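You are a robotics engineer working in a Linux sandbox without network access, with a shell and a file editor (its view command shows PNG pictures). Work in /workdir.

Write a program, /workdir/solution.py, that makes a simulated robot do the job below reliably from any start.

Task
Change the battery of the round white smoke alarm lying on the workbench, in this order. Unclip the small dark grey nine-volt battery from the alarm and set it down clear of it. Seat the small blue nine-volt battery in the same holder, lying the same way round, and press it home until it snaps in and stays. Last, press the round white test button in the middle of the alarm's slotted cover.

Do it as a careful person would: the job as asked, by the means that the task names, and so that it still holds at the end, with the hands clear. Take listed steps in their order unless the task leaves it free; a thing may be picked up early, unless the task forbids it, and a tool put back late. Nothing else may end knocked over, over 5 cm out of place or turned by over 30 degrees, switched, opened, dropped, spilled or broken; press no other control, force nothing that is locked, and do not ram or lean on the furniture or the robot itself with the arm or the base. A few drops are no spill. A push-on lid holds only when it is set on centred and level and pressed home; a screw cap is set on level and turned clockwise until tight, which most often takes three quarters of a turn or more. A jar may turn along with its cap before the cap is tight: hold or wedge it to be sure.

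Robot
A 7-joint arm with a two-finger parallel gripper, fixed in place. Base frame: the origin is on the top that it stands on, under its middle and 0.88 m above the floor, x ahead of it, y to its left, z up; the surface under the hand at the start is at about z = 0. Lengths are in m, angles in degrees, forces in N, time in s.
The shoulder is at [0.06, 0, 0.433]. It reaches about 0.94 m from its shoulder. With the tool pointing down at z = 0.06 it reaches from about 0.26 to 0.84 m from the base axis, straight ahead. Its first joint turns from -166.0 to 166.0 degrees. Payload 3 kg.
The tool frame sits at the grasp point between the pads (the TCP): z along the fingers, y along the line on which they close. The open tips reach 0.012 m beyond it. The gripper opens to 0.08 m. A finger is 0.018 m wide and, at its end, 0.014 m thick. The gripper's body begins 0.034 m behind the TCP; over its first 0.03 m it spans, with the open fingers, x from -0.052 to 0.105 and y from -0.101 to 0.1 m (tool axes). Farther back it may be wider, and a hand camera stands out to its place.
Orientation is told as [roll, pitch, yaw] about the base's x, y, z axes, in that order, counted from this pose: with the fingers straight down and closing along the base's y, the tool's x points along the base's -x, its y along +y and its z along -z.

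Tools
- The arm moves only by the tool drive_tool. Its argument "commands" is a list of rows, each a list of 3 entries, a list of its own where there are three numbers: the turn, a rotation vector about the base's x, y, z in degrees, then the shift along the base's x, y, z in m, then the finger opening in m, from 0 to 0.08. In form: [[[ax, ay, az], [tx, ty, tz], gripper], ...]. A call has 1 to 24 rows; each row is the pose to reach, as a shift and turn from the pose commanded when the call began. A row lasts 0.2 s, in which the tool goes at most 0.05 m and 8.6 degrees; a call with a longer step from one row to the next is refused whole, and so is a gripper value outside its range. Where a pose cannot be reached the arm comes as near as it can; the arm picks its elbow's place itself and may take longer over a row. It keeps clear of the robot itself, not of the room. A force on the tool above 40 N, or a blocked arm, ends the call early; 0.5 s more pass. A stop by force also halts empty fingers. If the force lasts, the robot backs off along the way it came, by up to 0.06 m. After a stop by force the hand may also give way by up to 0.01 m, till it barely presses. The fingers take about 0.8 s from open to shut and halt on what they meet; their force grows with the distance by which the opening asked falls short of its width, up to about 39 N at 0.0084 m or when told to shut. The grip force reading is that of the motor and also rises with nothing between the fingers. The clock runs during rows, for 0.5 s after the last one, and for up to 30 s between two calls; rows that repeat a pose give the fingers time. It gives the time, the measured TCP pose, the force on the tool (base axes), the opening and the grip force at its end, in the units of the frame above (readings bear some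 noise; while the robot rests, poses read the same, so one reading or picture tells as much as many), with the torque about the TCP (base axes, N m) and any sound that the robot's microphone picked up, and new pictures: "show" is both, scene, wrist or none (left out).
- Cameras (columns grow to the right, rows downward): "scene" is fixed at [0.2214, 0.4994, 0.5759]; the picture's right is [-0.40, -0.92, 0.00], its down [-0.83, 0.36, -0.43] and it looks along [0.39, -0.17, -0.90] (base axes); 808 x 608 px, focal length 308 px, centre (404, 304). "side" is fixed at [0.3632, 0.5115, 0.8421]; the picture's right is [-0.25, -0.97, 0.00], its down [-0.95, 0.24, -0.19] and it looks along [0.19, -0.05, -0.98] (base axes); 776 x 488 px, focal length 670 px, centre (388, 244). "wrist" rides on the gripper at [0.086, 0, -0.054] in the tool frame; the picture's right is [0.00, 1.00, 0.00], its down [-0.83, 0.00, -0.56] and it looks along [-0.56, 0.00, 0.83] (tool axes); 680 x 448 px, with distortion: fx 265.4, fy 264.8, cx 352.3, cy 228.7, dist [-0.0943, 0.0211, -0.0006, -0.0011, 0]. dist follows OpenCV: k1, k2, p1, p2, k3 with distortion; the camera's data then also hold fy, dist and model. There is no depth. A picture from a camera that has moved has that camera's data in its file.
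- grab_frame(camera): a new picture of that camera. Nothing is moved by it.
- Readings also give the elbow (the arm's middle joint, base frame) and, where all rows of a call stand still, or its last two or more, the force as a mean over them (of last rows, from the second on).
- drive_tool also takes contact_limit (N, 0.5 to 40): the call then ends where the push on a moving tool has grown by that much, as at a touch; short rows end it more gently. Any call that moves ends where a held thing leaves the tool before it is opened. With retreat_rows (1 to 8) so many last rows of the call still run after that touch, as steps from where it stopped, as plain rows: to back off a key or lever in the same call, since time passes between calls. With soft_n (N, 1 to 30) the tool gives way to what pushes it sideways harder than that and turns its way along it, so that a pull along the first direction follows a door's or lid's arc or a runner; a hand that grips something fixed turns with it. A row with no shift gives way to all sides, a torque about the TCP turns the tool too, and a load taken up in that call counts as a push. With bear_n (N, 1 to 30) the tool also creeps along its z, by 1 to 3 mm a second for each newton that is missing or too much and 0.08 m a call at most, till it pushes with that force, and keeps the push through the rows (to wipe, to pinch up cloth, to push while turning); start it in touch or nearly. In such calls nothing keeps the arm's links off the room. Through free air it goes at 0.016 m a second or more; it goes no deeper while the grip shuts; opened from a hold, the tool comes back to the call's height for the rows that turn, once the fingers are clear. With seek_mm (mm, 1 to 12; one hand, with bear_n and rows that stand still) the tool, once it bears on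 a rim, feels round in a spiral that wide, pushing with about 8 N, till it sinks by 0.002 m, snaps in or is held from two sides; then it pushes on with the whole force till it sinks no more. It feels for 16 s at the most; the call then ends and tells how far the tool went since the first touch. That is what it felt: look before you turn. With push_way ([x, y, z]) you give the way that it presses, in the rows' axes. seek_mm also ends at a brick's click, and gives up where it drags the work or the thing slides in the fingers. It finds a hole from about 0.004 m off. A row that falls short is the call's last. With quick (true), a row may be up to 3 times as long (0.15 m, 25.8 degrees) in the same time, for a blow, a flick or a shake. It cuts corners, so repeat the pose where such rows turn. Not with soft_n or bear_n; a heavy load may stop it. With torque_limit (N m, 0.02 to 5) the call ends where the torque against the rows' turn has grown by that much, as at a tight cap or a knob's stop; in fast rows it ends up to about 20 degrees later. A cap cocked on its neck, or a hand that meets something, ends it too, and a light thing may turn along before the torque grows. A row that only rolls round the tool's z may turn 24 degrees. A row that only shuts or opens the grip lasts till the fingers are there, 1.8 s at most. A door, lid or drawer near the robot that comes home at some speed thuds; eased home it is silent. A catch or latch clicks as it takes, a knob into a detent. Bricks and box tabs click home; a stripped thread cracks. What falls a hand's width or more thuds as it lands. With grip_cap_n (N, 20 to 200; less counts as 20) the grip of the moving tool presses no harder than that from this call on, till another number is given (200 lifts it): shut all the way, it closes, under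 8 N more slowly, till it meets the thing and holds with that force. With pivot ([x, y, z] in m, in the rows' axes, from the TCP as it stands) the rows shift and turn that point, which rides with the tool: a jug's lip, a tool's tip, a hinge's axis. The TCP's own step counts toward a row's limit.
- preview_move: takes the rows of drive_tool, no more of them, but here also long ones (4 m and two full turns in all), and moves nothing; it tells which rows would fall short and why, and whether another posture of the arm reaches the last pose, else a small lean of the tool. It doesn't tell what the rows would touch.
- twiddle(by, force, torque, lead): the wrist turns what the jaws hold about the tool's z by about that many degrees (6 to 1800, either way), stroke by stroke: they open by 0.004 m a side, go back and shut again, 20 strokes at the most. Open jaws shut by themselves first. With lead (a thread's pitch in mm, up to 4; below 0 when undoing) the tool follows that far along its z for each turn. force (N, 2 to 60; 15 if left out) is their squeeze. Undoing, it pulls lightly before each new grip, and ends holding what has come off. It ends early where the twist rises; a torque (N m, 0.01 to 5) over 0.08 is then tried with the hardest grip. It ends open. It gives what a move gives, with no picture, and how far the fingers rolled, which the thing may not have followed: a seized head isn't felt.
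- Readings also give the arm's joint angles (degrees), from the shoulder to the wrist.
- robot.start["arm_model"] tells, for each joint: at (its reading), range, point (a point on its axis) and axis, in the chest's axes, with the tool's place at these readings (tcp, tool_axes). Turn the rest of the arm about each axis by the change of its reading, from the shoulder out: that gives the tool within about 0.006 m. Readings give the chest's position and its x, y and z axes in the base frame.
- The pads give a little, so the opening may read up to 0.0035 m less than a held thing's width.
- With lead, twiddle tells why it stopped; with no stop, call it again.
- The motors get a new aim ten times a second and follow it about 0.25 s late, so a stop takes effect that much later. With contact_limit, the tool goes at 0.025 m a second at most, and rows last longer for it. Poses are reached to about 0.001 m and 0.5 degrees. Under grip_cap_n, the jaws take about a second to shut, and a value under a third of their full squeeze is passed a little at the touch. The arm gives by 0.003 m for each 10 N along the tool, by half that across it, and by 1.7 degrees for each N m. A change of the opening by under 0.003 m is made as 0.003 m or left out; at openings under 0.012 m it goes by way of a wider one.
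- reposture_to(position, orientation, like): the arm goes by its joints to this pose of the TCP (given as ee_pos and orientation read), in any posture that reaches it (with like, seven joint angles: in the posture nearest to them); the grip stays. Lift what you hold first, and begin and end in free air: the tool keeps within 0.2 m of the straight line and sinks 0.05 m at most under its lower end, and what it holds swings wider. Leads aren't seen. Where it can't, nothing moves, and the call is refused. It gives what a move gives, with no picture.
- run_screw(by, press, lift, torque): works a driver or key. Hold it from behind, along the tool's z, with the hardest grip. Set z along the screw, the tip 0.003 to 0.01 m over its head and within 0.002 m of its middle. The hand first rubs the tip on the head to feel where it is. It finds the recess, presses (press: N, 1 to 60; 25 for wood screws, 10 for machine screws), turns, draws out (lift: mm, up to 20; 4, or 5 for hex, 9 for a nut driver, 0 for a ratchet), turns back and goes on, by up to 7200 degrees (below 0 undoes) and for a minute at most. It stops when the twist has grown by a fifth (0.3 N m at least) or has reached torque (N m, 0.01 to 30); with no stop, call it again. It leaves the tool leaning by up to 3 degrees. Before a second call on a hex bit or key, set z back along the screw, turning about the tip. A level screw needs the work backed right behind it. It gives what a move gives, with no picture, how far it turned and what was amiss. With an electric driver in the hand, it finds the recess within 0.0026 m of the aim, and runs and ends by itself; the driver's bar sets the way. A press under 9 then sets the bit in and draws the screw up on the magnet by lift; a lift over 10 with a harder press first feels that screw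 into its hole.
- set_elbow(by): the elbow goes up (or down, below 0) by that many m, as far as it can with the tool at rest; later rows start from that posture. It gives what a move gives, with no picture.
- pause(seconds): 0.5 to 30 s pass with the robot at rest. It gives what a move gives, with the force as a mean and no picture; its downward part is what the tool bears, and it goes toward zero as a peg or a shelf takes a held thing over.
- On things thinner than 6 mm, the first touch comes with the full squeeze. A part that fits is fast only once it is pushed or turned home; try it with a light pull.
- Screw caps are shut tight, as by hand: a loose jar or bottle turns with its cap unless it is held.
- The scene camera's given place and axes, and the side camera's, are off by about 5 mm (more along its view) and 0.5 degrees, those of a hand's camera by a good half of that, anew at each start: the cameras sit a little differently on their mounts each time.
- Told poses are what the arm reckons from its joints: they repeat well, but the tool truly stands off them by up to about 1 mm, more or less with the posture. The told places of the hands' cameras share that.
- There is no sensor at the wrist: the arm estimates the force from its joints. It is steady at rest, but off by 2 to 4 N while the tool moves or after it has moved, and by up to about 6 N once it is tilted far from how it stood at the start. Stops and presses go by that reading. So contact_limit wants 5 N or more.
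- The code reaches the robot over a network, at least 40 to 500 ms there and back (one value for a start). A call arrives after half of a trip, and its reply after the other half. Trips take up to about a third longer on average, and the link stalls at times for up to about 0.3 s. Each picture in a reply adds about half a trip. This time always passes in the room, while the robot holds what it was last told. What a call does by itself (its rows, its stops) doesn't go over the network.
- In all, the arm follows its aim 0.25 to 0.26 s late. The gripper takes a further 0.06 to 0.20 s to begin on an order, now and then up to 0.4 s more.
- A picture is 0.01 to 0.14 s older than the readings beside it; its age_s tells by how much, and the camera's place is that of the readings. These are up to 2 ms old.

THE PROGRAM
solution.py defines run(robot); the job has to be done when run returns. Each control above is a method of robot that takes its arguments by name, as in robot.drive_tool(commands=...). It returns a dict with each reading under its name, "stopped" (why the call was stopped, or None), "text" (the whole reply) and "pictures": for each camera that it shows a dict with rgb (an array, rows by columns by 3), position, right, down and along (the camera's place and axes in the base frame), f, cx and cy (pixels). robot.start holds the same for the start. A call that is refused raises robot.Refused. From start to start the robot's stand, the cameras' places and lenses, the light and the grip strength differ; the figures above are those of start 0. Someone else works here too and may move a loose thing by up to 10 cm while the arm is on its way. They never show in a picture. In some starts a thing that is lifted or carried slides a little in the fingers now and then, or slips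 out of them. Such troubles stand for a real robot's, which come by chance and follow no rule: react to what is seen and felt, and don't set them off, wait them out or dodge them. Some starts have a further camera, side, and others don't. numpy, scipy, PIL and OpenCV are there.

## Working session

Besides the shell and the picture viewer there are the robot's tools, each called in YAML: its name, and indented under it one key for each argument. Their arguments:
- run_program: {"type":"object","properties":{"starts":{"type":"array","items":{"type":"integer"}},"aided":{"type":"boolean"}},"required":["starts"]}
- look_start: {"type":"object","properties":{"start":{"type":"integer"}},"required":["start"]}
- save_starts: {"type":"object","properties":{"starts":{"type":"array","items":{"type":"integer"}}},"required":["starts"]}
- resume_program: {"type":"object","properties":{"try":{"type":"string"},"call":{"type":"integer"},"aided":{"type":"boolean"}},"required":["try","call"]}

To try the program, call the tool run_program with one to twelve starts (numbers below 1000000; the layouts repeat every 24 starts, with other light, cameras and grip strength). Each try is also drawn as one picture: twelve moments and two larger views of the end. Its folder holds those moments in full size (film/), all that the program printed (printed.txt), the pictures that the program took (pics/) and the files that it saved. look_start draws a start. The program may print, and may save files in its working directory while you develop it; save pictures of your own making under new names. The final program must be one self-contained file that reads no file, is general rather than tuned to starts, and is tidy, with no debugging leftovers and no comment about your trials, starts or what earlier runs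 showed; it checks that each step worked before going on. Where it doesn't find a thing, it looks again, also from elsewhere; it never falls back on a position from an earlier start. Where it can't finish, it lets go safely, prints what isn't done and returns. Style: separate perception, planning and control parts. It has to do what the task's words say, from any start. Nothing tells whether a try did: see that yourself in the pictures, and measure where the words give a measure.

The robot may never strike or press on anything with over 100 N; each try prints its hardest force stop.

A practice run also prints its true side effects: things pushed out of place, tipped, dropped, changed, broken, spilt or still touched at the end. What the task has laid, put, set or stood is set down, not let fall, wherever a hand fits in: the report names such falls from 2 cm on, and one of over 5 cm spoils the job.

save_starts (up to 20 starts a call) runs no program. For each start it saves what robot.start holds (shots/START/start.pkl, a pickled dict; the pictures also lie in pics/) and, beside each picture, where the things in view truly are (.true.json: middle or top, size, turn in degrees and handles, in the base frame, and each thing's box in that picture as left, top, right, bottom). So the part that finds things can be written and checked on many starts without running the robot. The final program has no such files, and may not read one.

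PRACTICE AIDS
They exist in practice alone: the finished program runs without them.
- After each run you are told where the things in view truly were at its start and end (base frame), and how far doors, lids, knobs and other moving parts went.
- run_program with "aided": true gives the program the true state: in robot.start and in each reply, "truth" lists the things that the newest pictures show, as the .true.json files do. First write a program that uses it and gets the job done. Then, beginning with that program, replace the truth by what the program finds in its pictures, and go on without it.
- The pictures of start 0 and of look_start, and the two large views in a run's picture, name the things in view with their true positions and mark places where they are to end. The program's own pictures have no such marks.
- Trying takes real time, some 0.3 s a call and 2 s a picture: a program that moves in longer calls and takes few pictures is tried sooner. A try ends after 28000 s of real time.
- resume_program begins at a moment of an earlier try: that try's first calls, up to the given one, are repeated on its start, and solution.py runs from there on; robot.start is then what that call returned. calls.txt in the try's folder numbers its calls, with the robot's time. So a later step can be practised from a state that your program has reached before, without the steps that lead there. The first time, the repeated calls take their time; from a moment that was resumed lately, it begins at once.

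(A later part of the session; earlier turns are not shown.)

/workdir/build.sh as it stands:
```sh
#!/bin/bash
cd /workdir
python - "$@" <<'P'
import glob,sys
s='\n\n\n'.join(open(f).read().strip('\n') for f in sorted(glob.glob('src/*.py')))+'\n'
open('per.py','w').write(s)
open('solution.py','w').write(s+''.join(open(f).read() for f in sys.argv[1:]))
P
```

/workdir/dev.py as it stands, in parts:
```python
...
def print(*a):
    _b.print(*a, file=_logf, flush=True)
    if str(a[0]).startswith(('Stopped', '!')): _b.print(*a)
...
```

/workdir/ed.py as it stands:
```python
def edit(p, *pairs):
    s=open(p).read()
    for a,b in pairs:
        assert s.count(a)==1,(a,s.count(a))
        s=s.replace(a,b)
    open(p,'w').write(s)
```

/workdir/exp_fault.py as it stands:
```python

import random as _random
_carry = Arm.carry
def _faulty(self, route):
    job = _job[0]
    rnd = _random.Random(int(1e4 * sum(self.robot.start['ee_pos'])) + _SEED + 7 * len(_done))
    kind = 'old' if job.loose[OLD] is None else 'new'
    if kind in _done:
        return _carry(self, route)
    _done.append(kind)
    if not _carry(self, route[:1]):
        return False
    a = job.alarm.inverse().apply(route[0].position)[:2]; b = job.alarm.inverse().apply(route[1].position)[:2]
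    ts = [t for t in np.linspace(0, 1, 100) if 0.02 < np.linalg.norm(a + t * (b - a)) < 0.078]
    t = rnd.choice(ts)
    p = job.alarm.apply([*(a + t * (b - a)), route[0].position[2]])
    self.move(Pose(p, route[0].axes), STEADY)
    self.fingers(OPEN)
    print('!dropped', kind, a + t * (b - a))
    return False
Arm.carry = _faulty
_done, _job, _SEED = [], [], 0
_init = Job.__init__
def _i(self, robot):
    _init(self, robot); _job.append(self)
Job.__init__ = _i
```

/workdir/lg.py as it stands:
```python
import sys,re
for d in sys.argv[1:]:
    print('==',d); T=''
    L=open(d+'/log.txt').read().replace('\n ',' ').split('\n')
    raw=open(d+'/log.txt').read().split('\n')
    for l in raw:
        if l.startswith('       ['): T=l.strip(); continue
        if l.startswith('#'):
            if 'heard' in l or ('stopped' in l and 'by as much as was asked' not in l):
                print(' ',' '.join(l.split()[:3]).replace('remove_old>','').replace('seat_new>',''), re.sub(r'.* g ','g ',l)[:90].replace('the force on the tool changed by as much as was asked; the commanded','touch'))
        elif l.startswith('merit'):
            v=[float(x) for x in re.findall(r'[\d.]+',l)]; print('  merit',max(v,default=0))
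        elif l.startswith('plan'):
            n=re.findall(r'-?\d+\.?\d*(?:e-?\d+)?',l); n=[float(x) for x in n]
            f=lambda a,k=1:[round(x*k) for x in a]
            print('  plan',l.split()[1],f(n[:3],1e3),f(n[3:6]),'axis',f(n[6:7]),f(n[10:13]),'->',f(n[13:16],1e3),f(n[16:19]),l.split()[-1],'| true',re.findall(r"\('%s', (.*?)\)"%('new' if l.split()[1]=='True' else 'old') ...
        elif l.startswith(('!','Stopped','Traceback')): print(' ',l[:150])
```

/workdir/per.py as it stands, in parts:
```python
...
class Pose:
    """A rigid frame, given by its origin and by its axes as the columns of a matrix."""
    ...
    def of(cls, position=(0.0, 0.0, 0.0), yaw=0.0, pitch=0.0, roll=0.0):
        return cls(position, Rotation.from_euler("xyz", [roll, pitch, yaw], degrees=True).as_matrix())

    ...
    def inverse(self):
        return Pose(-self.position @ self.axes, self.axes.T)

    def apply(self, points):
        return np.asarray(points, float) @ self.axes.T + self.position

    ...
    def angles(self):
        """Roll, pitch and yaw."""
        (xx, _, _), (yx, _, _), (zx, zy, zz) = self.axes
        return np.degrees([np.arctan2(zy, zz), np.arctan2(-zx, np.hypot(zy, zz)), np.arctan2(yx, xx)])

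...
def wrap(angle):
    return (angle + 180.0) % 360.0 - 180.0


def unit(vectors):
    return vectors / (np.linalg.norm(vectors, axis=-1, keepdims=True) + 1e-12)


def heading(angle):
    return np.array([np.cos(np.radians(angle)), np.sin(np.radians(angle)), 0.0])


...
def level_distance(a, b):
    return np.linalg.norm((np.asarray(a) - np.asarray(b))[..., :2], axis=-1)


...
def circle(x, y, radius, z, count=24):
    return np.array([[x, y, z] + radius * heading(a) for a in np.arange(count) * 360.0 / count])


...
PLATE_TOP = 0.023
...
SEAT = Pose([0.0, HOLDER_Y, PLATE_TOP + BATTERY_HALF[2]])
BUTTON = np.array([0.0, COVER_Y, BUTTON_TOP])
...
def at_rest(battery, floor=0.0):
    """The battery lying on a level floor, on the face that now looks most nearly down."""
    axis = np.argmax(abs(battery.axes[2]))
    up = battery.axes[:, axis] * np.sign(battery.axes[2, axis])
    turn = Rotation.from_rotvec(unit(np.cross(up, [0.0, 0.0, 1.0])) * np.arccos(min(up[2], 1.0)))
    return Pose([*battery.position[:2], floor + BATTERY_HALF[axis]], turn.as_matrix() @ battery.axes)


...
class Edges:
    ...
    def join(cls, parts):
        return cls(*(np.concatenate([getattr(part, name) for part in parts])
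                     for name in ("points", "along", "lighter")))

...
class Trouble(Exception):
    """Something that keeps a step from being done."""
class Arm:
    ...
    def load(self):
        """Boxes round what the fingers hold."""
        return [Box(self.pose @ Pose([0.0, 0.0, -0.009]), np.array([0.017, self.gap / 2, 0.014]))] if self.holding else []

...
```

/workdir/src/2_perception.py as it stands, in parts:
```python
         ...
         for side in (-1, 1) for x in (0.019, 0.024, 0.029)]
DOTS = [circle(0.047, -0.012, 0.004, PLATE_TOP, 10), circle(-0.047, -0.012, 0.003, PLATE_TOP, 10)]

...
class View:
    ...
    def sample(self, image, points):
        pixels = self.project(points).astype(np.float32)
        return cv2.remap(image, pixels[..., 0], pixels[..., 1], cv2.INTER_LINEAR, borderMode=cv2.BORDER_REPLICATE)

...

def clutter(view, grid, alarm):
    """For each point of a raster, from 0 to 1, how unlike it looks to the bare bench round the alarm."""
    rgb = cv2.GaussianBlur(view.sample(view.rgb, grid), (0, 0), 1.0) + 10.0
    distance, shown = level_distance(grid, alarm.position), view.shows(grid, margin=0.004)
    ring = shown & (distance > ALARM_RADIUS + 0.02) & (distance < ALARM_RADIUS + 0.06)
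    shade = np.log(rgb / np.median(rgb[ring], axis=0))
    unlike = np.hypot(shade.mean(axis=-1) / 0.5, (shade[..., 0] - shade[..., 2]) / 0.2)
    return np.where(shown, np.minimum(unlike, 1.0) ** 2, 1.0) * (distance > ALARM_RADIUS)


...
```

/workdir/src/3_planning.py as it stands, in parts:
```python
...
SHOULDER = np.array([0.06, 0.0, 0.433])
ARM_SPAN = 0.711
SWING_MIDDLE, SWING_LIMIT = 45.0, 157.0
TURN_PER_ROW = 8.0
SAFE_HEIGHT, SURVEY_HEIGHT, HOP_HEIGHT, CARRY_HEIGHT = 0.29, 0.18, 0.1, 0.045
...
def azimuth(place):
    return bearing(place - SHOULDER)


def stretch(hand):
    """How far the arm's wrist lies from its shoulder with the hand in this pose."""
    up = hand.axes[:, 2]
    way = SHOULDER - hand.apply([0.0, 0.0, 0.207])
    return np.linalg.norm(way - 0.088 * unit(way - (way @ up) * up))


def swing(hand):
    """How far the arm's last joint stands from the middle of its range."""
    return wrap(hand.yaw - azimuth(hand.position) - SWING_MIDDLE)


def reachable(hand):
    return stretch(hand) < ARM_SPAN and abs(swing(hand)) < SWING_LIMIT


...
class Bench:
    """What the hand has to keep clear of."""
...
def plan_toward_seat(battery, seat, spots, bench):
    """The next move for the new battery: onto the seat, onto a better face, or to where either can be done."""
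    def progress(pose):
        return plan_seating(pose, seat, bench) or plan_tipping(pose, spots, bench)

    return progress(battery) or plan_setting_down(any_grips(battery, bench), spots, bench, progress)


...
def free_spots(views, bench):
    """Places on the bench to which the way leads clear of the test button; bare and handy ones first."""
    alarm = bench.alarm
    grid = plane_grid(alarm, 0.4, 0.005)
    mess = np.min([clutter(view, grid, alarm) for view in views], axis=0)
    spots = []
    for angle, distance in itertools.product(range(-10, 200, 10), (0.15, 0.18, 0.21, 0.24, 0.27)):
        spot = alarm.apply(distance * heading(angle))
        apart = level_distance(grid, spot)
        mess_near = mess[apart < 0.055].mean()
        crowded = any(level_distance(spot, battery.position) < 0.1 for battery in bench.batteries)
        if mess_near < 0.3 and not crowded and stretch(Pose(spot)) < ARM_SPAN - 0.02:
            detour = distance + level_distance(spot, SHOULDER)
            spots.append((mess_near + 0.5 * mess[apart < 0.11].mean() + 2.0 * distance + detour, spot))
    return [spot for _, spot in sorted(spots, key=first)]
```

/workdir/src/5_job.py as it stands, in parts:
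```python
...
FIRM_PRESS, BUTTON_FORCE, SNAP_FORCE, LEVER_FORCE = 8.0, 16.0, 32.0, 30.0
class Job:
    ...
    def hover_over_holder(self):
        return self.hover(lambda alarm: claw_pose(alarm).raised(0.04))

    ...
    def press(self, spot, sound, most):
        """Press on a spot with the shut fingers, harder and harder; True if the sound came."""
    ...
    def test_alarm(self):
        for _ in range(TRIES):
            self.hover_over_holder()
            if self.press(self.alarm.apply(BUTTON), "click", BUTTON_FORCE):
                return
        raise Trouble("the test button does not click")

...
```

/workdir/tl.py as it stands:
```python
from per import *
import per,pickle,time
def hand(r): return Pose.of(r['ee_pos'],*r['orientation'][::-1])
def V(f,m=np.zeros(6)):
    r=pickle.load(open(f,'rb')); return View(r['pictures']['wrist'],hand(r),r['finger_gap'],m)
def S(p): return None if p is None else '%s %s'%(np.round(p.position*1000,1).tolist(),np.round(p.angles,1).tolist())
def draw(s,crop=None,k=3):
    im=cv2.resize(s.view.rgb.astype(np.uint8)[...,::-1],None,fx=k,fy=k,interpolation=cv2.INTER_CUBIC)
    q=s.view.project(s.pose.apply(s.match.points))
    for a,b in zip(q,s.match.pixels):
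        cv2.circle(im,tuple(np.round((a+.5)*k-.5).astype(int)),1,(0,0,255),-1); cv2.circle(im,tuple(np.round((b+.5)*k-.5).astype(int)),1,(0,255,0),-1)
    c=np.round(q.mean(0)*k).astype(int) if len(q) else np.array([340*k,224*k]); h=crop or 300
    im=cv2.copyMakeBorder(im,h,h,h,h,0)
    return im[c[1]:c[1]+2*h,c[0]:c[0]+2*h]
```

View /workdir/runs/017_start10/film.png

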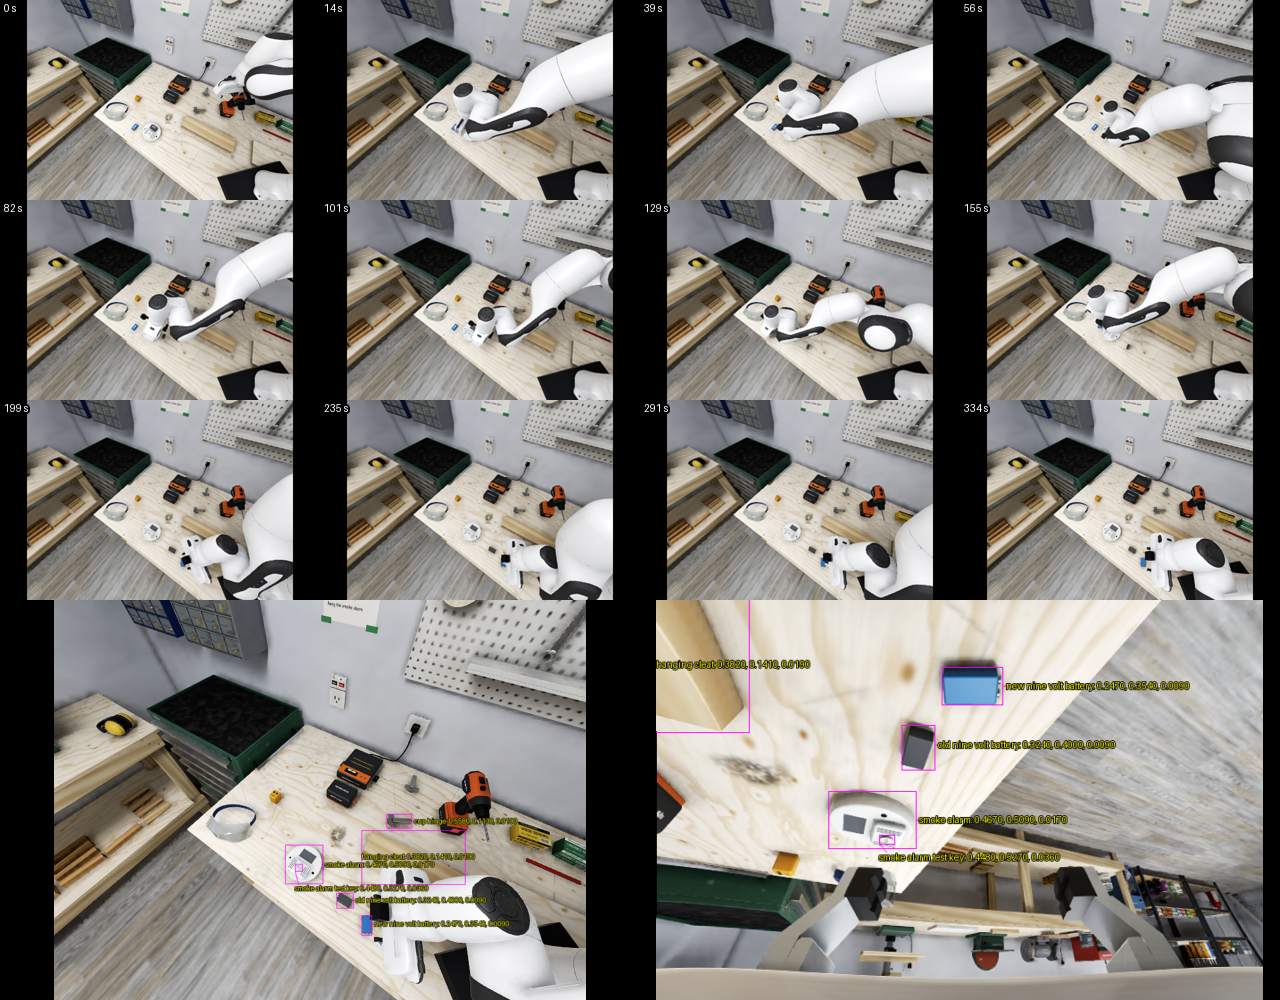

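```bash
cd /workdir && python - <<'P'
from ed import edit
s=open('src/3_planning.py').read()
a=s[s.index("def stretch(hand):"):s.index("def swing(hand):")]
b='''def wrist_to_shoulder(hand):
    up = hand.axes[:, 2]
    way = SHOULDER - hand.apply([0.0, 0.0, WRIST_HEIGHT])
    return way - WRIST_OFFSET * unit(way - (way @ up) * up)


def stretch(hand):
    return np.linalg.norm(wrist_to_shoulder(hand))


def bend(hand):
    """The angle from the hand's axis to the forearm's, toward the shoulder."""
    span = stretch(hand)
    to_elbow = np.arccos(np.clip((FOREARM ** 2 + span ** 2 - UPPER_ARM ** 2) / (2 * FOREARM * span), -1.0, 1.0))
    return np.degrees(np.arccos(unit(wrist_to_shoulder(hand)) @ hand.axes[:, 2]) - to_elbow) - FOREARM_KINK


'''
edit('src/3_planning.py',(a,b),
("ARM_SPAN = 0.711\nSWING_MIDDLE, SWING_LIMIT = 45.0, 157.0\n","UPPER_ARM, FOREARM, FOREARM_KINK = 0.3266, 0.3928, 12.1\nWRIST_HEIGHT, WRIST_OFFSET = 0.207, 0.088\nARM_SPAN = 0.711\nLEAST_BEND = -30.0\nSWING_MIDDLE, SWING_LIMIT = 45.0, 157.0\n"),
("return stretch(hand) < ARM_SPAN and abs(","return stretch(hand) < ARM_SPAN and bend(hand) > LEAST_BEND and abs("),
("range(-10, 200, 10)","range(0, 190, 10)"))
P
./build.sh dev.py exp_fault.py
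cat > t15.py <<'E'
from tl import *
import glob,re,sys,collections
per.print=lambda *a:None
r=pickle.load(open('runs/017_start10/r001.pkl','rb'))
for f in sorted(glob.glob('runs/017_start10/r*.pkl'))[-4:]+sorted(glob.glob('runs/017_start13/r*.pkl'))[3:12]:
    r=pickle.load(open(f,'rb'))
    if 'ee_pos' in r: print(r['joint angles'], round(bend(hand(r)),1))
def chain(b,seat,bench,spots):
    out=[]
    for i in range(7):
        m=plan_toward_seat(b,seat,spots,bench)
        if not m: return out+['FAIL']
        if m.onto_seat: return out+['seat']
        out.append('tip' if abs(m.release.angles[1]-m.grip.hand.angles[1])>5 else 'set'); b=at_rest(m.battery)
    return out+['LOOP']
rng=np.random.default_rng(0)
for d in ('017_start3','017_start9','017_start10'):
    L=open('runs/'+d+'/log.txt').read().split('\n')
    m=np.array([float(x) for x in re.search(r'calibrated \[(.*?)\]','\n'.join(L)).group(1).split()])*[1e-3,1e-3,1e-3,1,1,1]
    fs=['runs/'+d+'/r%03d.pkl'%int(l.split()[0][1:]) for l in L if 'survey' in l and 'look_from>look' in l][-4:]
    views=[V(f,m) for f in fs]
    T={t['name']:t for f in fs for t in pickle.load(open(f,'rb'))['truth']}
    a=T['smoke alarm']; alarm=Pose.of([*a['centre'][:2],0],a['yaw']); blue=np.array(T['new nine volt battery']['centre'])
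    sp=free_spots(views,Bench(alarm,[Pose(blue)]))
    bench=Bench(alarm,[Pose.of([*sp[0][:2],0.0085],-135)])
    spots=free_spots(views,bench); print(d,np.round(alarm.inverse().apply(sp[0])*1000),[np.round(alarm.inverse().apply(s)[:2]*1000).tolist() for s in spots])
    C=collections.Counter()
    for k in range(40):
        while 1:
            p=blue+0.1*np.sqrt(rng.random())*heading(rng.random()*360)
            if level_distance(p,alarm.position)>0.09 and alarm.inverse().apply(p)[1]>-0.1: break
        b=Pose.of([*p[:2],0.0085],rng.random()*360); c=chain(b,alarm@SEAT,bench,spots); C[tuple(c)]+=1
        if c[-1]!='seat': print('   moved',round(level_distance(p,SHOULDER),3),round(wrap(b.yaw-azimuth(p))),c)
    print(C); C=collections.Counter()
    for k in range(24):
        p=alarm.apply((0.09+0.04*rng.random())*heading(160+60*rng.random()))
        b=at_rest(Pose.of(p,rng.random()*360)@[Pose.of(roll=90),Pose.of(roll=180),Pose.of(pitch=90),Pose.of(pitch=-90)][k%4]); t0=time.time(); c=chain(b,alarm@SEAT,bench,spots); C[(k%4,*c)]+=1
        if c[-1]!='seat' or time.time()-t0>10: print('   odd',k%4,round(level_distance(p,SHOULDER),3),round(wrap(b.yaw-azimuth(p))),c,time.time()-t0)
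    print(C)
E
time python t15.py
```

```text
[50.8, 34.3, 7.5, 158.3, -2.6, -32.7, -12.4] -32.6
[49.0, 34.3, 9.6, 158.4, -0.6, -32.6, -14.5] -32.5
[49.0, 34.5, 9.8, 158.2, -0.3, -32.8, -14.4] -32.8
[50.3, 34.7, 8.4, 158.1, -1.6, -32.8, -13.0] -32.7
[66.0, 36.5, -17.6, 88.7, 12.4, 56.7, -7.1] 55.9
[63.4, 45.4, -14.6, 90.7, 14.4, 45.8, -8.0] 44.8
[50.1, 44.8, 1.0, 90.0, -1.1, 45.2, -89.5] 45.2
[61.4, 56.3, -12.3, 85.6, 16.1, 39.8, -9.3] 38.6
[75.7, 50.1, -30.4, 88.6, 30.7, 49.9, 73.0] 45.3
[71.1, 62.2, -27.3, 83.3, 36.2, 43.1, 75.3] 37.5
[71.7, 66.9, -27.3, 80.4, 34.7, 41.3, 77.7] 36.4
[74.9, 50.2, -28.3, 95.1, 32.0, 42.9, 71.3] 38.2
[61.9, 46.2, -13.2, 96.2, 14.9, 39.3, -8.6] 38.4
017_start3 [150.  -0.   0.] [[270.0, -0.0], [-26.0, 148.0], [266.0, 47.0], [226.0, 82.0], [0.0, 210.0], [254.0, 92.0], [0.0, 240.0], [42.0, 236.0], [47.0, 266.0]]
   moved 0.882 -96 ['FAIL']
   moved 0.871 -2 ['FAIL']
   moved 0.879 -157 ['FAIL']
   moved 0.882 -150 ['FAIL']
   moved 0.878 112 ['FAIL']
   moved 0.895 -34 ['FAIL']
   moved 0.879 -18 ['FAIL']
   moved 0.896 -72 ['FAIL']
   moved 0.879 178 ['FAIL']
   moved 0.863 122 ['FAIL']
   moved 0.847 -2 ['FAIL']
   moved 0.917 -60 ['FAIL']
   moved 0.901 -142 ['FAIL']
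   moved 0.882 -147 ['FAIL']
   moved 0.908 -104 ['FAIL']
   moved 0.861 -92 ['FAIL']
   moved 0.867 55 ['FAIL']
   moved 0.857 88 ['FAIL']
   moved 0.912 97 ['FAIL']
   moved 0.901 -110 ['FAIL']
   moved 0.876 -173 ['FAIL']
   moved 0.917 -98 ['FAIL']
Counter({('FAIL',): 22, ('set', 'seat'): 13, ('seat',): 5})
Counter({(1, 'set', 'tip', 'tip', 'seat'): 6, (0, 'set', 'tip', 'seat'): 5, (2, 'set', 'tip', 'seat'): 5, (3, 'tip', 'seat'): 3, (3, 'set', 'tip', 'seat'): 3, (0, 'tip', 'seat'): 1, (2, 'tip', 'seat'): 1})
017_start9 [150.  -0.   0.] [[270.0, 0.0], [-26.0, 148.0], [266.0, 47.0], [115.0, 96.0], [-31.0, 177.0], [226.0, 82.0], [0.0, 210.0], [254.0, 92.0], [0.0, 240.0], [42.0, 236.0], [47.0, 266.0]]
   moved 0.922 -67 ['FAIL']
   moved 0.859 -128 ['FAIL']
   moved 0.913 -156 ['FAIL']
   moved 0.876 134 ['FAIL']
   moved 0.897 90 ['FAIL']
   moved 0.834 -164 ['FAIL']
   moved 0.851 -77 ['FAIL']
   moved 0.892 146 ['FAIL']
   moved 0.847 153 ['FAIL']
   moved 0.862 -77 ['FAIL']
   moved 0.879 -29 ['FAIL']
   moved 0.921 111 ['FAIL']
   moved 0.88 -145 ['FAIL']
   moved 0.877 20 ['FAIL']
   moved 0.922 -107 ['FAIL']
Counter({('set', 'seat'): 24, ('FAIL',): 15, ('seat',): 1})
Counter({(0, 'set', 'tip', 'seat'): 6, (1, 'set', 'tip', 'tip', 'seat'): 6, (2, 'set', 'tip', 'seat'): 4, (3, 'set', 'tip', 'seat'): 4, (2, 'tip', 'seat'): 2, (3, 'tip', 'seat'): 2})
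017_start10 [150.   0.   0.] [[-75.0, 130.0], [270.0, 0.0], [-51.0, 141.0], [-62.0, 169.0], [266.0, 47.0], [-26.0, 148.0], [-72.0, 197.0], [-31.0, 177.0], [226.0, 82.0], [-36.0, 207.0], [-42.0, 236.0]]
   moved 0.859 -29 ['FAIL']
   moved 0.848 -30 ['FAIL']
   moved 0.861 -96 ['FAIL']
   moved 0.852 -48 ['FAIL']
   moved 0.861 48 ['FAIL']
   moved 0.849 -123 ['FAIL']
   moved 0.851 -171 ['FAIL']
   moved 0.85 -4 ['FAIL']
   moved 0.862 -166 ['FAIL']
   moved 0.862 59 ['FAIL']
Counter({('seat',): 16, ('set', 'seat'): 14, ('FAIL',): 10})
Counter({(1, 'set', 'tip', 'set', 'tip', 'seat'): 6, (3, 'tip', 'seat'): 6, (0, 'tip', 'seat'): 4, (2, 'tip', 'seat'): 4, (0, 'set', 'tip', 'seat'): 2, (2, 'set', 'tip', 'seat'): 2})
real	0m53.881s
user	0m47.823s
sys	0m0.241s
```

run_program:
  starts: [10,15]
  aided: true

```text
start 10: the program ran to its end; ended at 261 s after 128 calls; force stops 0; side effects: none; picture: runs/018_start10/film.png
truly, at the start (base frame, m): smoke alarm middle [0.467, 0.509, 0.017], turned -135.0 degrees; smoke alarm test key middle [0.448, 0.527, 0.036], slid to -0.0 (shut 0.0, open 0.002); cordless drill chuck middle [0.449, -0.05, 0.19], turned to 0.0 degrees (shut 0.0, open 360.0); cordless drill direction switch middle [0.515, -0.074, 0.226], slid to -0.0 (shut 0.0, open 0.013); cordless drill trigger middle [0.489, -0.069, 0.145], slid to -0.0 (shut 0.0, open 0.008); cordless drill middle [0.529, -0.087, 0.141], turned 155.0 degrees; hanging cleat middle [0.382, 0.141, 0.019], turned -132.0 degrees; cup hinge middle [0.558, 0.113, 0.01], turned -105.0 degrees; battery pack middle [0.518, -0.082, 0.031], turned 155.0 degrees; cup hinge middle [0.724, -0.024, 0.01], turned -35.0 degrees; battery charger plug middle [0.868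, -0.034, 0.195], turned -135.0 degrees; battery pack middle [0.717, 0.307, 0.031], turned -135.0 degrees; spanner middle [0.689, -0.173, 0.589], turned 123.0 degrees
truly, at the end (base frame, m): smoke alarm middle [0.464, 0.507, 0.017], turned -135.0 degrees; smoke alarm test key middle [0.445, 0.525, 0.036], slid to -0.0 (shut 0.0, open 0.002); new nine volt battery middle [0.482, 0.489, 0.031], turned -134.0 degrees; old nine volt battery middle [0.361, 0.403, 0.009], turned -139.0 degrees; safety goggles middle [0.679, 0.75, 0.037], turned -115.0 degrees; outlet tester middle [0.764, 0.58, 0.011], turned -135.0 degrees; battery pack middle [0.717, 0.307, 0.031], turned -135.0 degrees; hanging cleat middle [0.382, 0.141, 0.019], turned -132.0 degrees
truly, parts that move: smoke alarm test key slides from 0 (shut) to 2 (open) mm: -0 at the start, -0 to 2 on the way, -0 at the end; cordless drill chuck turns from 0 (shut) to 360 (open) degrees: 0 at the start, 0 to 0 on the way, 0 at the end; cordless drill direction switch slides from 0 (shut) to 13 (open) mm: -0 at the start, -0 to -0 on the way, -0 at the end; cordless drill trigger slides from 0 (shut) to 8 (open) mm: -0 at the start, -0 to -0 on the way, -0 at the end
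!dropped old [0.0547 0.0159]
!dropped new [-0.0452  0.002 ]

start 15: the program ran to its end; ended at 275 s after 150 calls; force stops 0; side effects: none; picture: runs/018_start15/film.png
truly, at the start (base frame, m): smoke alarm middle [0.502, 0.544, 0.017], turned -135.0 degrees; smoke alarm test key middle [0.484, 0.563, 0.036], slid to -0.0 (shut 0.0, open 0.002); hanging cleat middle [0.417, 0.177, 0.019], turned -132.0 degrees; cordless drill chuck middle [0.484, -0.015, 0.19], turned to 0.0 degrees (shut 0.0, open 360.0); cordless drill trigger middle [0.524, -0.033, 0.145], slid to -0.0 (shut 0.0, open 0.008); cup hinge middle [0.593, 0.148, 0.01], turned -105.0 degrees; cordless drill middle [0.564, -0.052, 0.141], turned 155.0 degrees; old nine volt battery middle [0.521, 0.526, 0.031], turned -135.0 degrees; battery pack middle [0.553, -0.047, 0.031], turned 155.0 degrees
truly, at the end (base frame, m): 
truly, parts that move: smoke alarm test key slides from 0 (shut) to 2 (open) mm: -0 at the start, -0 to -0 on the way, -0 at the end; cordless drill chuck turns from 0 (shut) to 360 (open) degrees: 0 at the start, 0 to 0 on the way, 0 at the end; cordless drill trigger slides from 0 (shut) to 8 (open) mm: -0 at the start, -0 to -0 on the way, -0 at the end
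!dropped old [0.0754 0.0129]
!dropped new [-0.0642 -0.0072]
```

```bash
cd /workdir && python lg.py runs/018_start{10,15}; tail -22 runs/018_start15/log.txt | cut -c1-260; cat runs/018_start15/printed.txt | tail
```

```text
== runs/018_start10
  merit 0.9
  #28 54.8 unclip g 0.0443  {'heard': 'pop'}
  !dropped old [0.0547 0.0159]
  merit 0.79
  plan False [442, 464, 32] [0, 0, -139] axis [0] [0, 0, -49] -> [361, 403, 14] [0, 0, -49] False) | true ['[0.442, 0.463, 0.031], -140.0, 0']
  plan True [524, 624, 8] [0, 0, 135] axis [0] [0, 10, -135] -> [486, 490, 39] [0, 10, -45] True) | true ['[0.524, 0.622, 0.009], 135.0, 0']
  !dropped new [-0.0452  0.002 ]
  merit 0.95
  plan True [503, 542, 32] [0, 0, 130] axis [0] [0, 0, -140] -> [486, 491, 38] [0, 0, -45] True) | true ['[0.503, 0.541, 0.031], 129.0, 0']
  #110 229.9 press g 0.0  {'heard': 'snap'}
  #123 252.0 test_alarm>press g 0.0  {'heard': 'click'}
== runs/018_start15
  merit 0.89
  #28 49.5 unclip g 0.0442  {'heard': 'pop'}
  !dropped old [0.0754 0.0129]
  merit 0.7
  plan False [428, 446, 8] [180, 0, 50] axis [0] [0, 0, 140] -> [396, 437, 14] [0, 0, 140] False) | true ['[0.427, 0.447, 0.009], 50.0, 180']
  plan True [560, 657, 8] [0, 0, 135] axis [0] [0, 24, -135] -> [523, 523, 40] [0, 24, -45] True) | true ['[0.559, 0.657, 0.009], 135.0, 0']
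  !dropped new [-0.0642 -0.0072]
  merit 0.83
  plan True [578, 640, 13] [-90, 0, 161] axis [0] [0, 24, -109] -> [319, 346, 26] [0, -25, 144] False) | true ['[0.559, 0.657, 0.009], 135.0, 0']
  #89 170.9 set_down>_faulty>carry>move g 0.0073 stopped in row 4: the held thing left the tool; the commanded pose is now the mea
  merit 1.0
  plan True [321, 339, 8] [0, 0, 54] axis [0] [0, 0, 144] -> [520, 526, 38] [0, 0, -45] True) | true ['[0.559, 0.657, 0.009], 135.0, 0']
  #132 246.6 press g 0.0  {'heard': 'snap'}
  #144 264.9 test_alarm>press g 0.0  {'heard': 'click'}
#130 244.2 seat_new>press [0.522, 0.5257, 0.0526] [-0.1, -0.1, -45.1] F [0.2, -3.0, 11.1] g 0.0  
#131 245.4 seat_new>press [0.5217, 0.5256, 0.0526] [0.5, 0.0, -44.6] F [2.4, -0.7, 13.8] g 0.0  
#132 246.6 seat_new>press [0.5214, 0.5253, 0.0518] [0.0, 0.1, -44.6] F [0.9, -1.7, 16.6] g 0.0  {'heard': 'snap'}
#133 248.6 seat_new>press>move [0.5184, 0.5229, 0.0761] [-0.5, 0.1, -44.6] F [-0.8, -1.8, -0.9] g 0.0  
#134 250.6 seat_new>press>fingers [0.5184, 0.5227, 0.0762] [-0.6, 0.1, -44.6] F [-0.6, 0.5, -1.4] g 0.0796  
#135 251.6 seat_new>lies_on_seat>hover_over_holder>hover>look_from>hop>move [0.5204, 0.5259, 0.0749] [0.0, 0.0, -44.5] F [1.5, 0.0, -1.1] g 0.0796  
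#136 252.7 seat_new>lies_on_seat>hover_over_holder>hover>look_from>look [0.5204, 0.5255, 0.075] [0.0, 0.0, -44.6] F [1.0, 0.2, -1.4] g 0.0796  
on seat [-0.0005  0.      0.    ] 0.42709605753172114
#137 254.0 test_alarm>hover_over_holder>hover>look_from>hop>move [0.5183, 0.5234, 0.0749] [0.0, 0.0, -44.6] F [1.6, 0.8, -1.3] g 0.0796  
#138 255.0 test_alarm>hover_over_holder>hover>look_from>look [0.5183, 0.5235, 0.0748] [0.0, 0.0, -44.6] F [1.6, 0.8, -1.2] g 0.0796  
#139 257.2 test_alarm>press>fingers [0.5182, 0.5235, 0.0748] [0.0, 0.0, -44.6] F [1.6, 0.7, -1.2] g 0.0  
#140 259.8 test_alarm>press>move [0.4819, 0.5608, 0.075] [0.0, 0.0, -44.6] F [0.2, -1.8, -0.6] g 0.0  
#141 261.2 test_alarm>press>move [0.4821, 0.5599, 0.0604] [-0.1, 0.0, -45.1] F [-0.3, -1.8, -0.8] g 0.0  
#142 262.5 test_alarm>press>move [0.482, 0.5602, 0.0528] [-0.1, 0.0, -44.6] F [-0.6, -0.4, -0.6] g 0.0  
#143 263.7 test_alarm>press [0.4814, 0.5605, 0.0506] [-0.1, 0.0, -45.1] F [0.2, -0.1, 0.4] g 0.0  
#144 264.9 test_alarm>press [0.4812, 0.5606, 0.0495] [0.5, -0.1, -44.6] F [0.4, 0.3, 2.3] g 0.0  {'heard': 'click'}
#145 266.1 test_alarm>press [0.4815, 0.5606, 0.0483] [0.0, 0.1, -44.5] F [-0.4, 1.3, 3.4] g 0.0  
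#146 267.3 test_alarm>press [0.4819, 0.5608, 0.0482] [0.0, 0.1, -45.0] F [-1.2, -0.4, 5.9] g 0.0  
#147 268.6 test_alarm>press [0.4819, 0.5608, 0.0482] [0.1, 0.1, -45.0] F [-1.5, -0.8, 9.4] g 0.0  
#148 270.6 test_alarm>press>move [0.4818, 0.5593, 0.0781] [0.0, 0.1, -45.0] F [-0.9, -0.5, -1.9] g 0.0  
#149 272.4 test_alarm>press>fingers [0.4819, 0.5591, 0.0777] [0.0, 0.1, -45.0] F [-1.0, -0.7, -1.9] g 0.0801  
#150 274.4 withdraw>rise>move [0.4812, 0.5593, 0.1795] [0.0, 0.1, -45.0] F [-0.6, -0.4, -1.1] g 0.0801  
!dropped old [0.0754 0.0129]
!dropped new [-0.0642 -0.0072]
```

View /workdir/runs/018_start15/film.png

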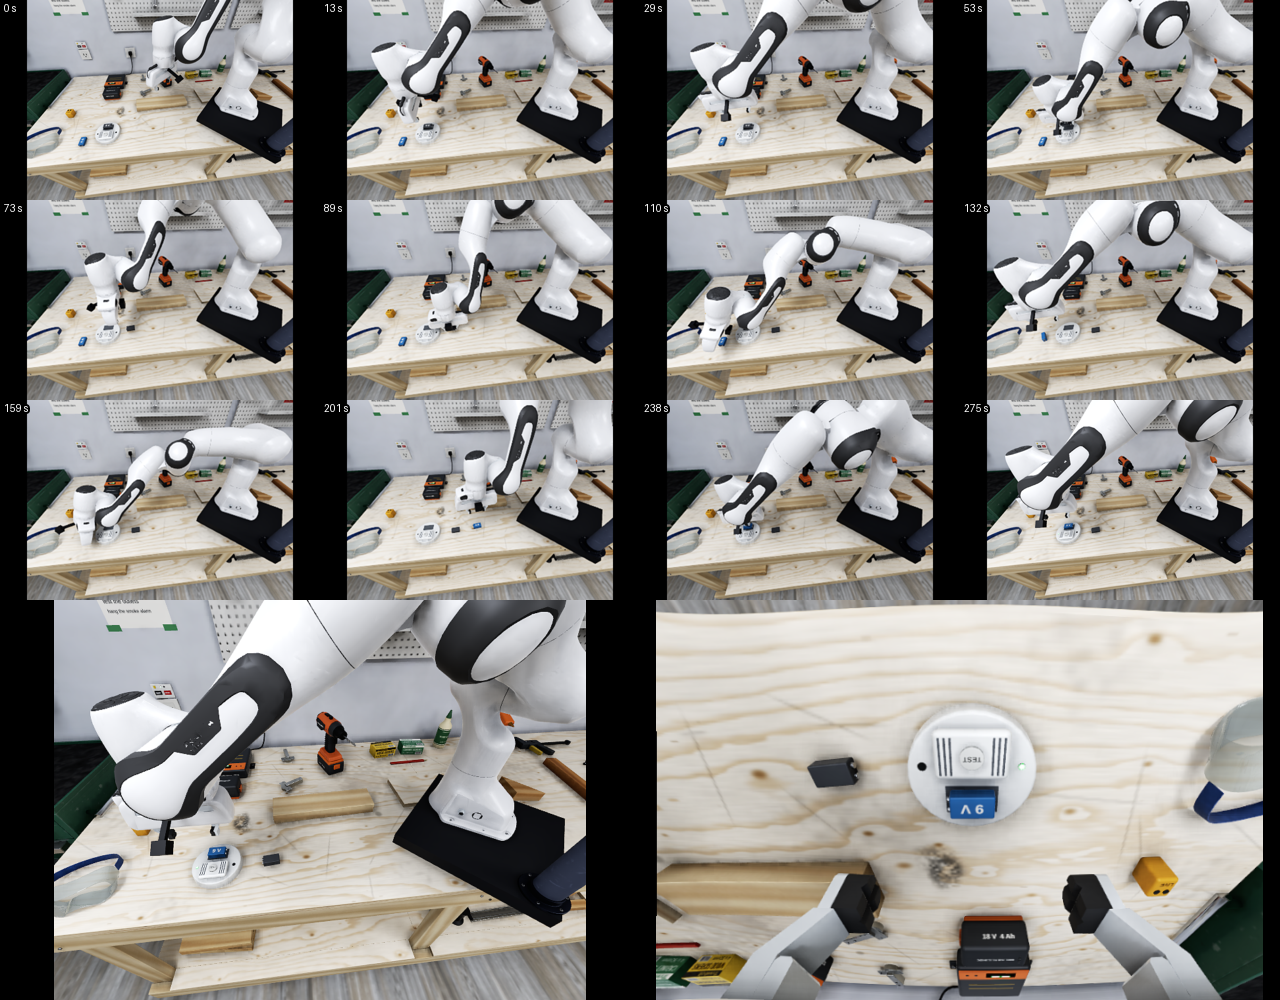

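```bash
cd /workdir && python - <<'P'
from tl import *
import glob
ims=[]
for f in sorted(glob.glob('runs/018_start15/r*.pkl')):
    r=pickle.load(open(f,'rb')); print(f[-8:-4],r.get('time_s'),None if r.get('truth') is None else len(r['truth']),end=' | ')
for f in ('r020','r124','r136','r138'):
    try: r=pickle.load(open('runs/018_start15/%s.pkl'%f,'rb'))
    except Exception as e: continue
    ims.append(r['pictures']['wrist']['rgb'][20:330,150:560,::-1])
cv2.imwrite('v/a.png',np.hstack(ims))
P
ls runs/018_start15 runs/018_start15/film | tr '\n' ' ' | cut -c1-900
```

```text
r001 0.9 9 | r002 None 9 | r003 None 9 | r006 8.7 7 | r008 12.9 9 | r010 17.9 9 | r013 24.3 9 | r016 30.2 9 | r020 37.1 9 | r030 51.9 9 | r036 60.3 9 | r038 64.7 9 | r040 69.1 9 | r042 73.5 9 | r046 84.4 9 | r056 100.4 0 | r061 111.4 0 | r072 133.5 0 | r074 137.9 0 | r076 142.3 0 | r078 146.7 0 | r082 153.8 0 | r095 182.2 0 | r097 186.6 0 | r099 191.0 0 | r101 195.4 0 | r105 204.1 0 | r113 221.8 0 | r115 224.3 0 | r121 232.4 0 | r136 252.7 0 | r138 255.0 0 | runs/018_start15: calls.txt film film.png log.txt pics printed.txt r001.pkl r002.pkl r003.pkl r006.pkl r008.pkl r010.pkl r013.pkl r016.pkl r020.pkl r030.pkl r036.pkl r038.pkl r040.pkl r042.pkl r046.pkl r056.pkl r061.pkl r072.pkl r074.pkl r076.pkl r078.pkl r082.pkl r095.pkl r097.pkl r099.pkl r101.pkl r105.pkl r113.pkl r115.pkl r121.pkl r136.pkl r138.pkl solution.py  runs/018_start15/film: 00_0s.png 01_13s.png 02_29s.png 03_53s.png 04_73s.png 05_89s.png 06_110s.png 07_132s.png 08_159s.png 09_201s.png 10_238s.png 11_275s.png 
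```

View /workdir/v/a.png

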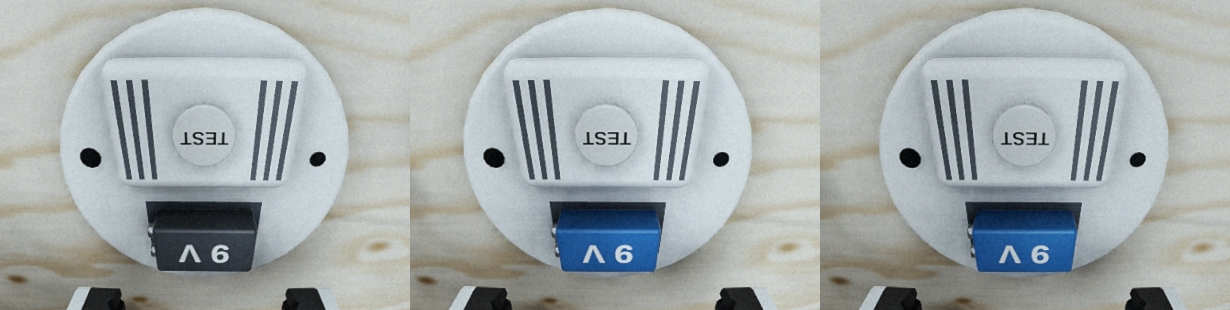

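```bash
cd /workdir && python - <<'P'
from ed import edit
edit('src/2_perception.py',
("DOTS = [circle(0.047, -0.012, 0.004, PLATE_TOP, 10), circle(-0.047, -0.012, 0.003, PLATE_TOP, 10)]",
 "LAMP = np.array([-0.047, -0.012, PLATE_TOP])\nDOTS = [circle(0.047, -0.012, 0.004, PLATE_TOP, 10), circle(*LAMP[:2], 0.003, PLATE_TOP, 10)]"),
("def clutter(view",'''def lamp_is_lit(view, alarm):
    """Whether the alarm's lamp, which is black when it is off, is about as bright as the plate round it."""
    lamp, plate = (np.median(view.sample(view.rgb, alarm.apply(circle(*LAMP[:2], radius, LAMP[2]))[None])[..., 1])
                   for radius in (0.001, 0.007))
    print("lamp", lamp, plate)
    return lamp > 0.6 * plate


def clutter(view'''))
edit('src/5_job.py',
("""            if self.press(self.alarm.apply(BUTTON), "click", BUTTON_FORCE):
                return
        raise Trouble("the test button does not click")""",
"""            clicked = self.press(self.alarm.apply(BUTTON), "click", BUTTON_FORCE)
            if clicked and lamp_is_lit(self.hover_over_holder(), self.alarm):
                return
        raise Trouble("the alarm does not answer its test button")"""))
P
./build.sh dev.py
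```

```text
(no output)
```

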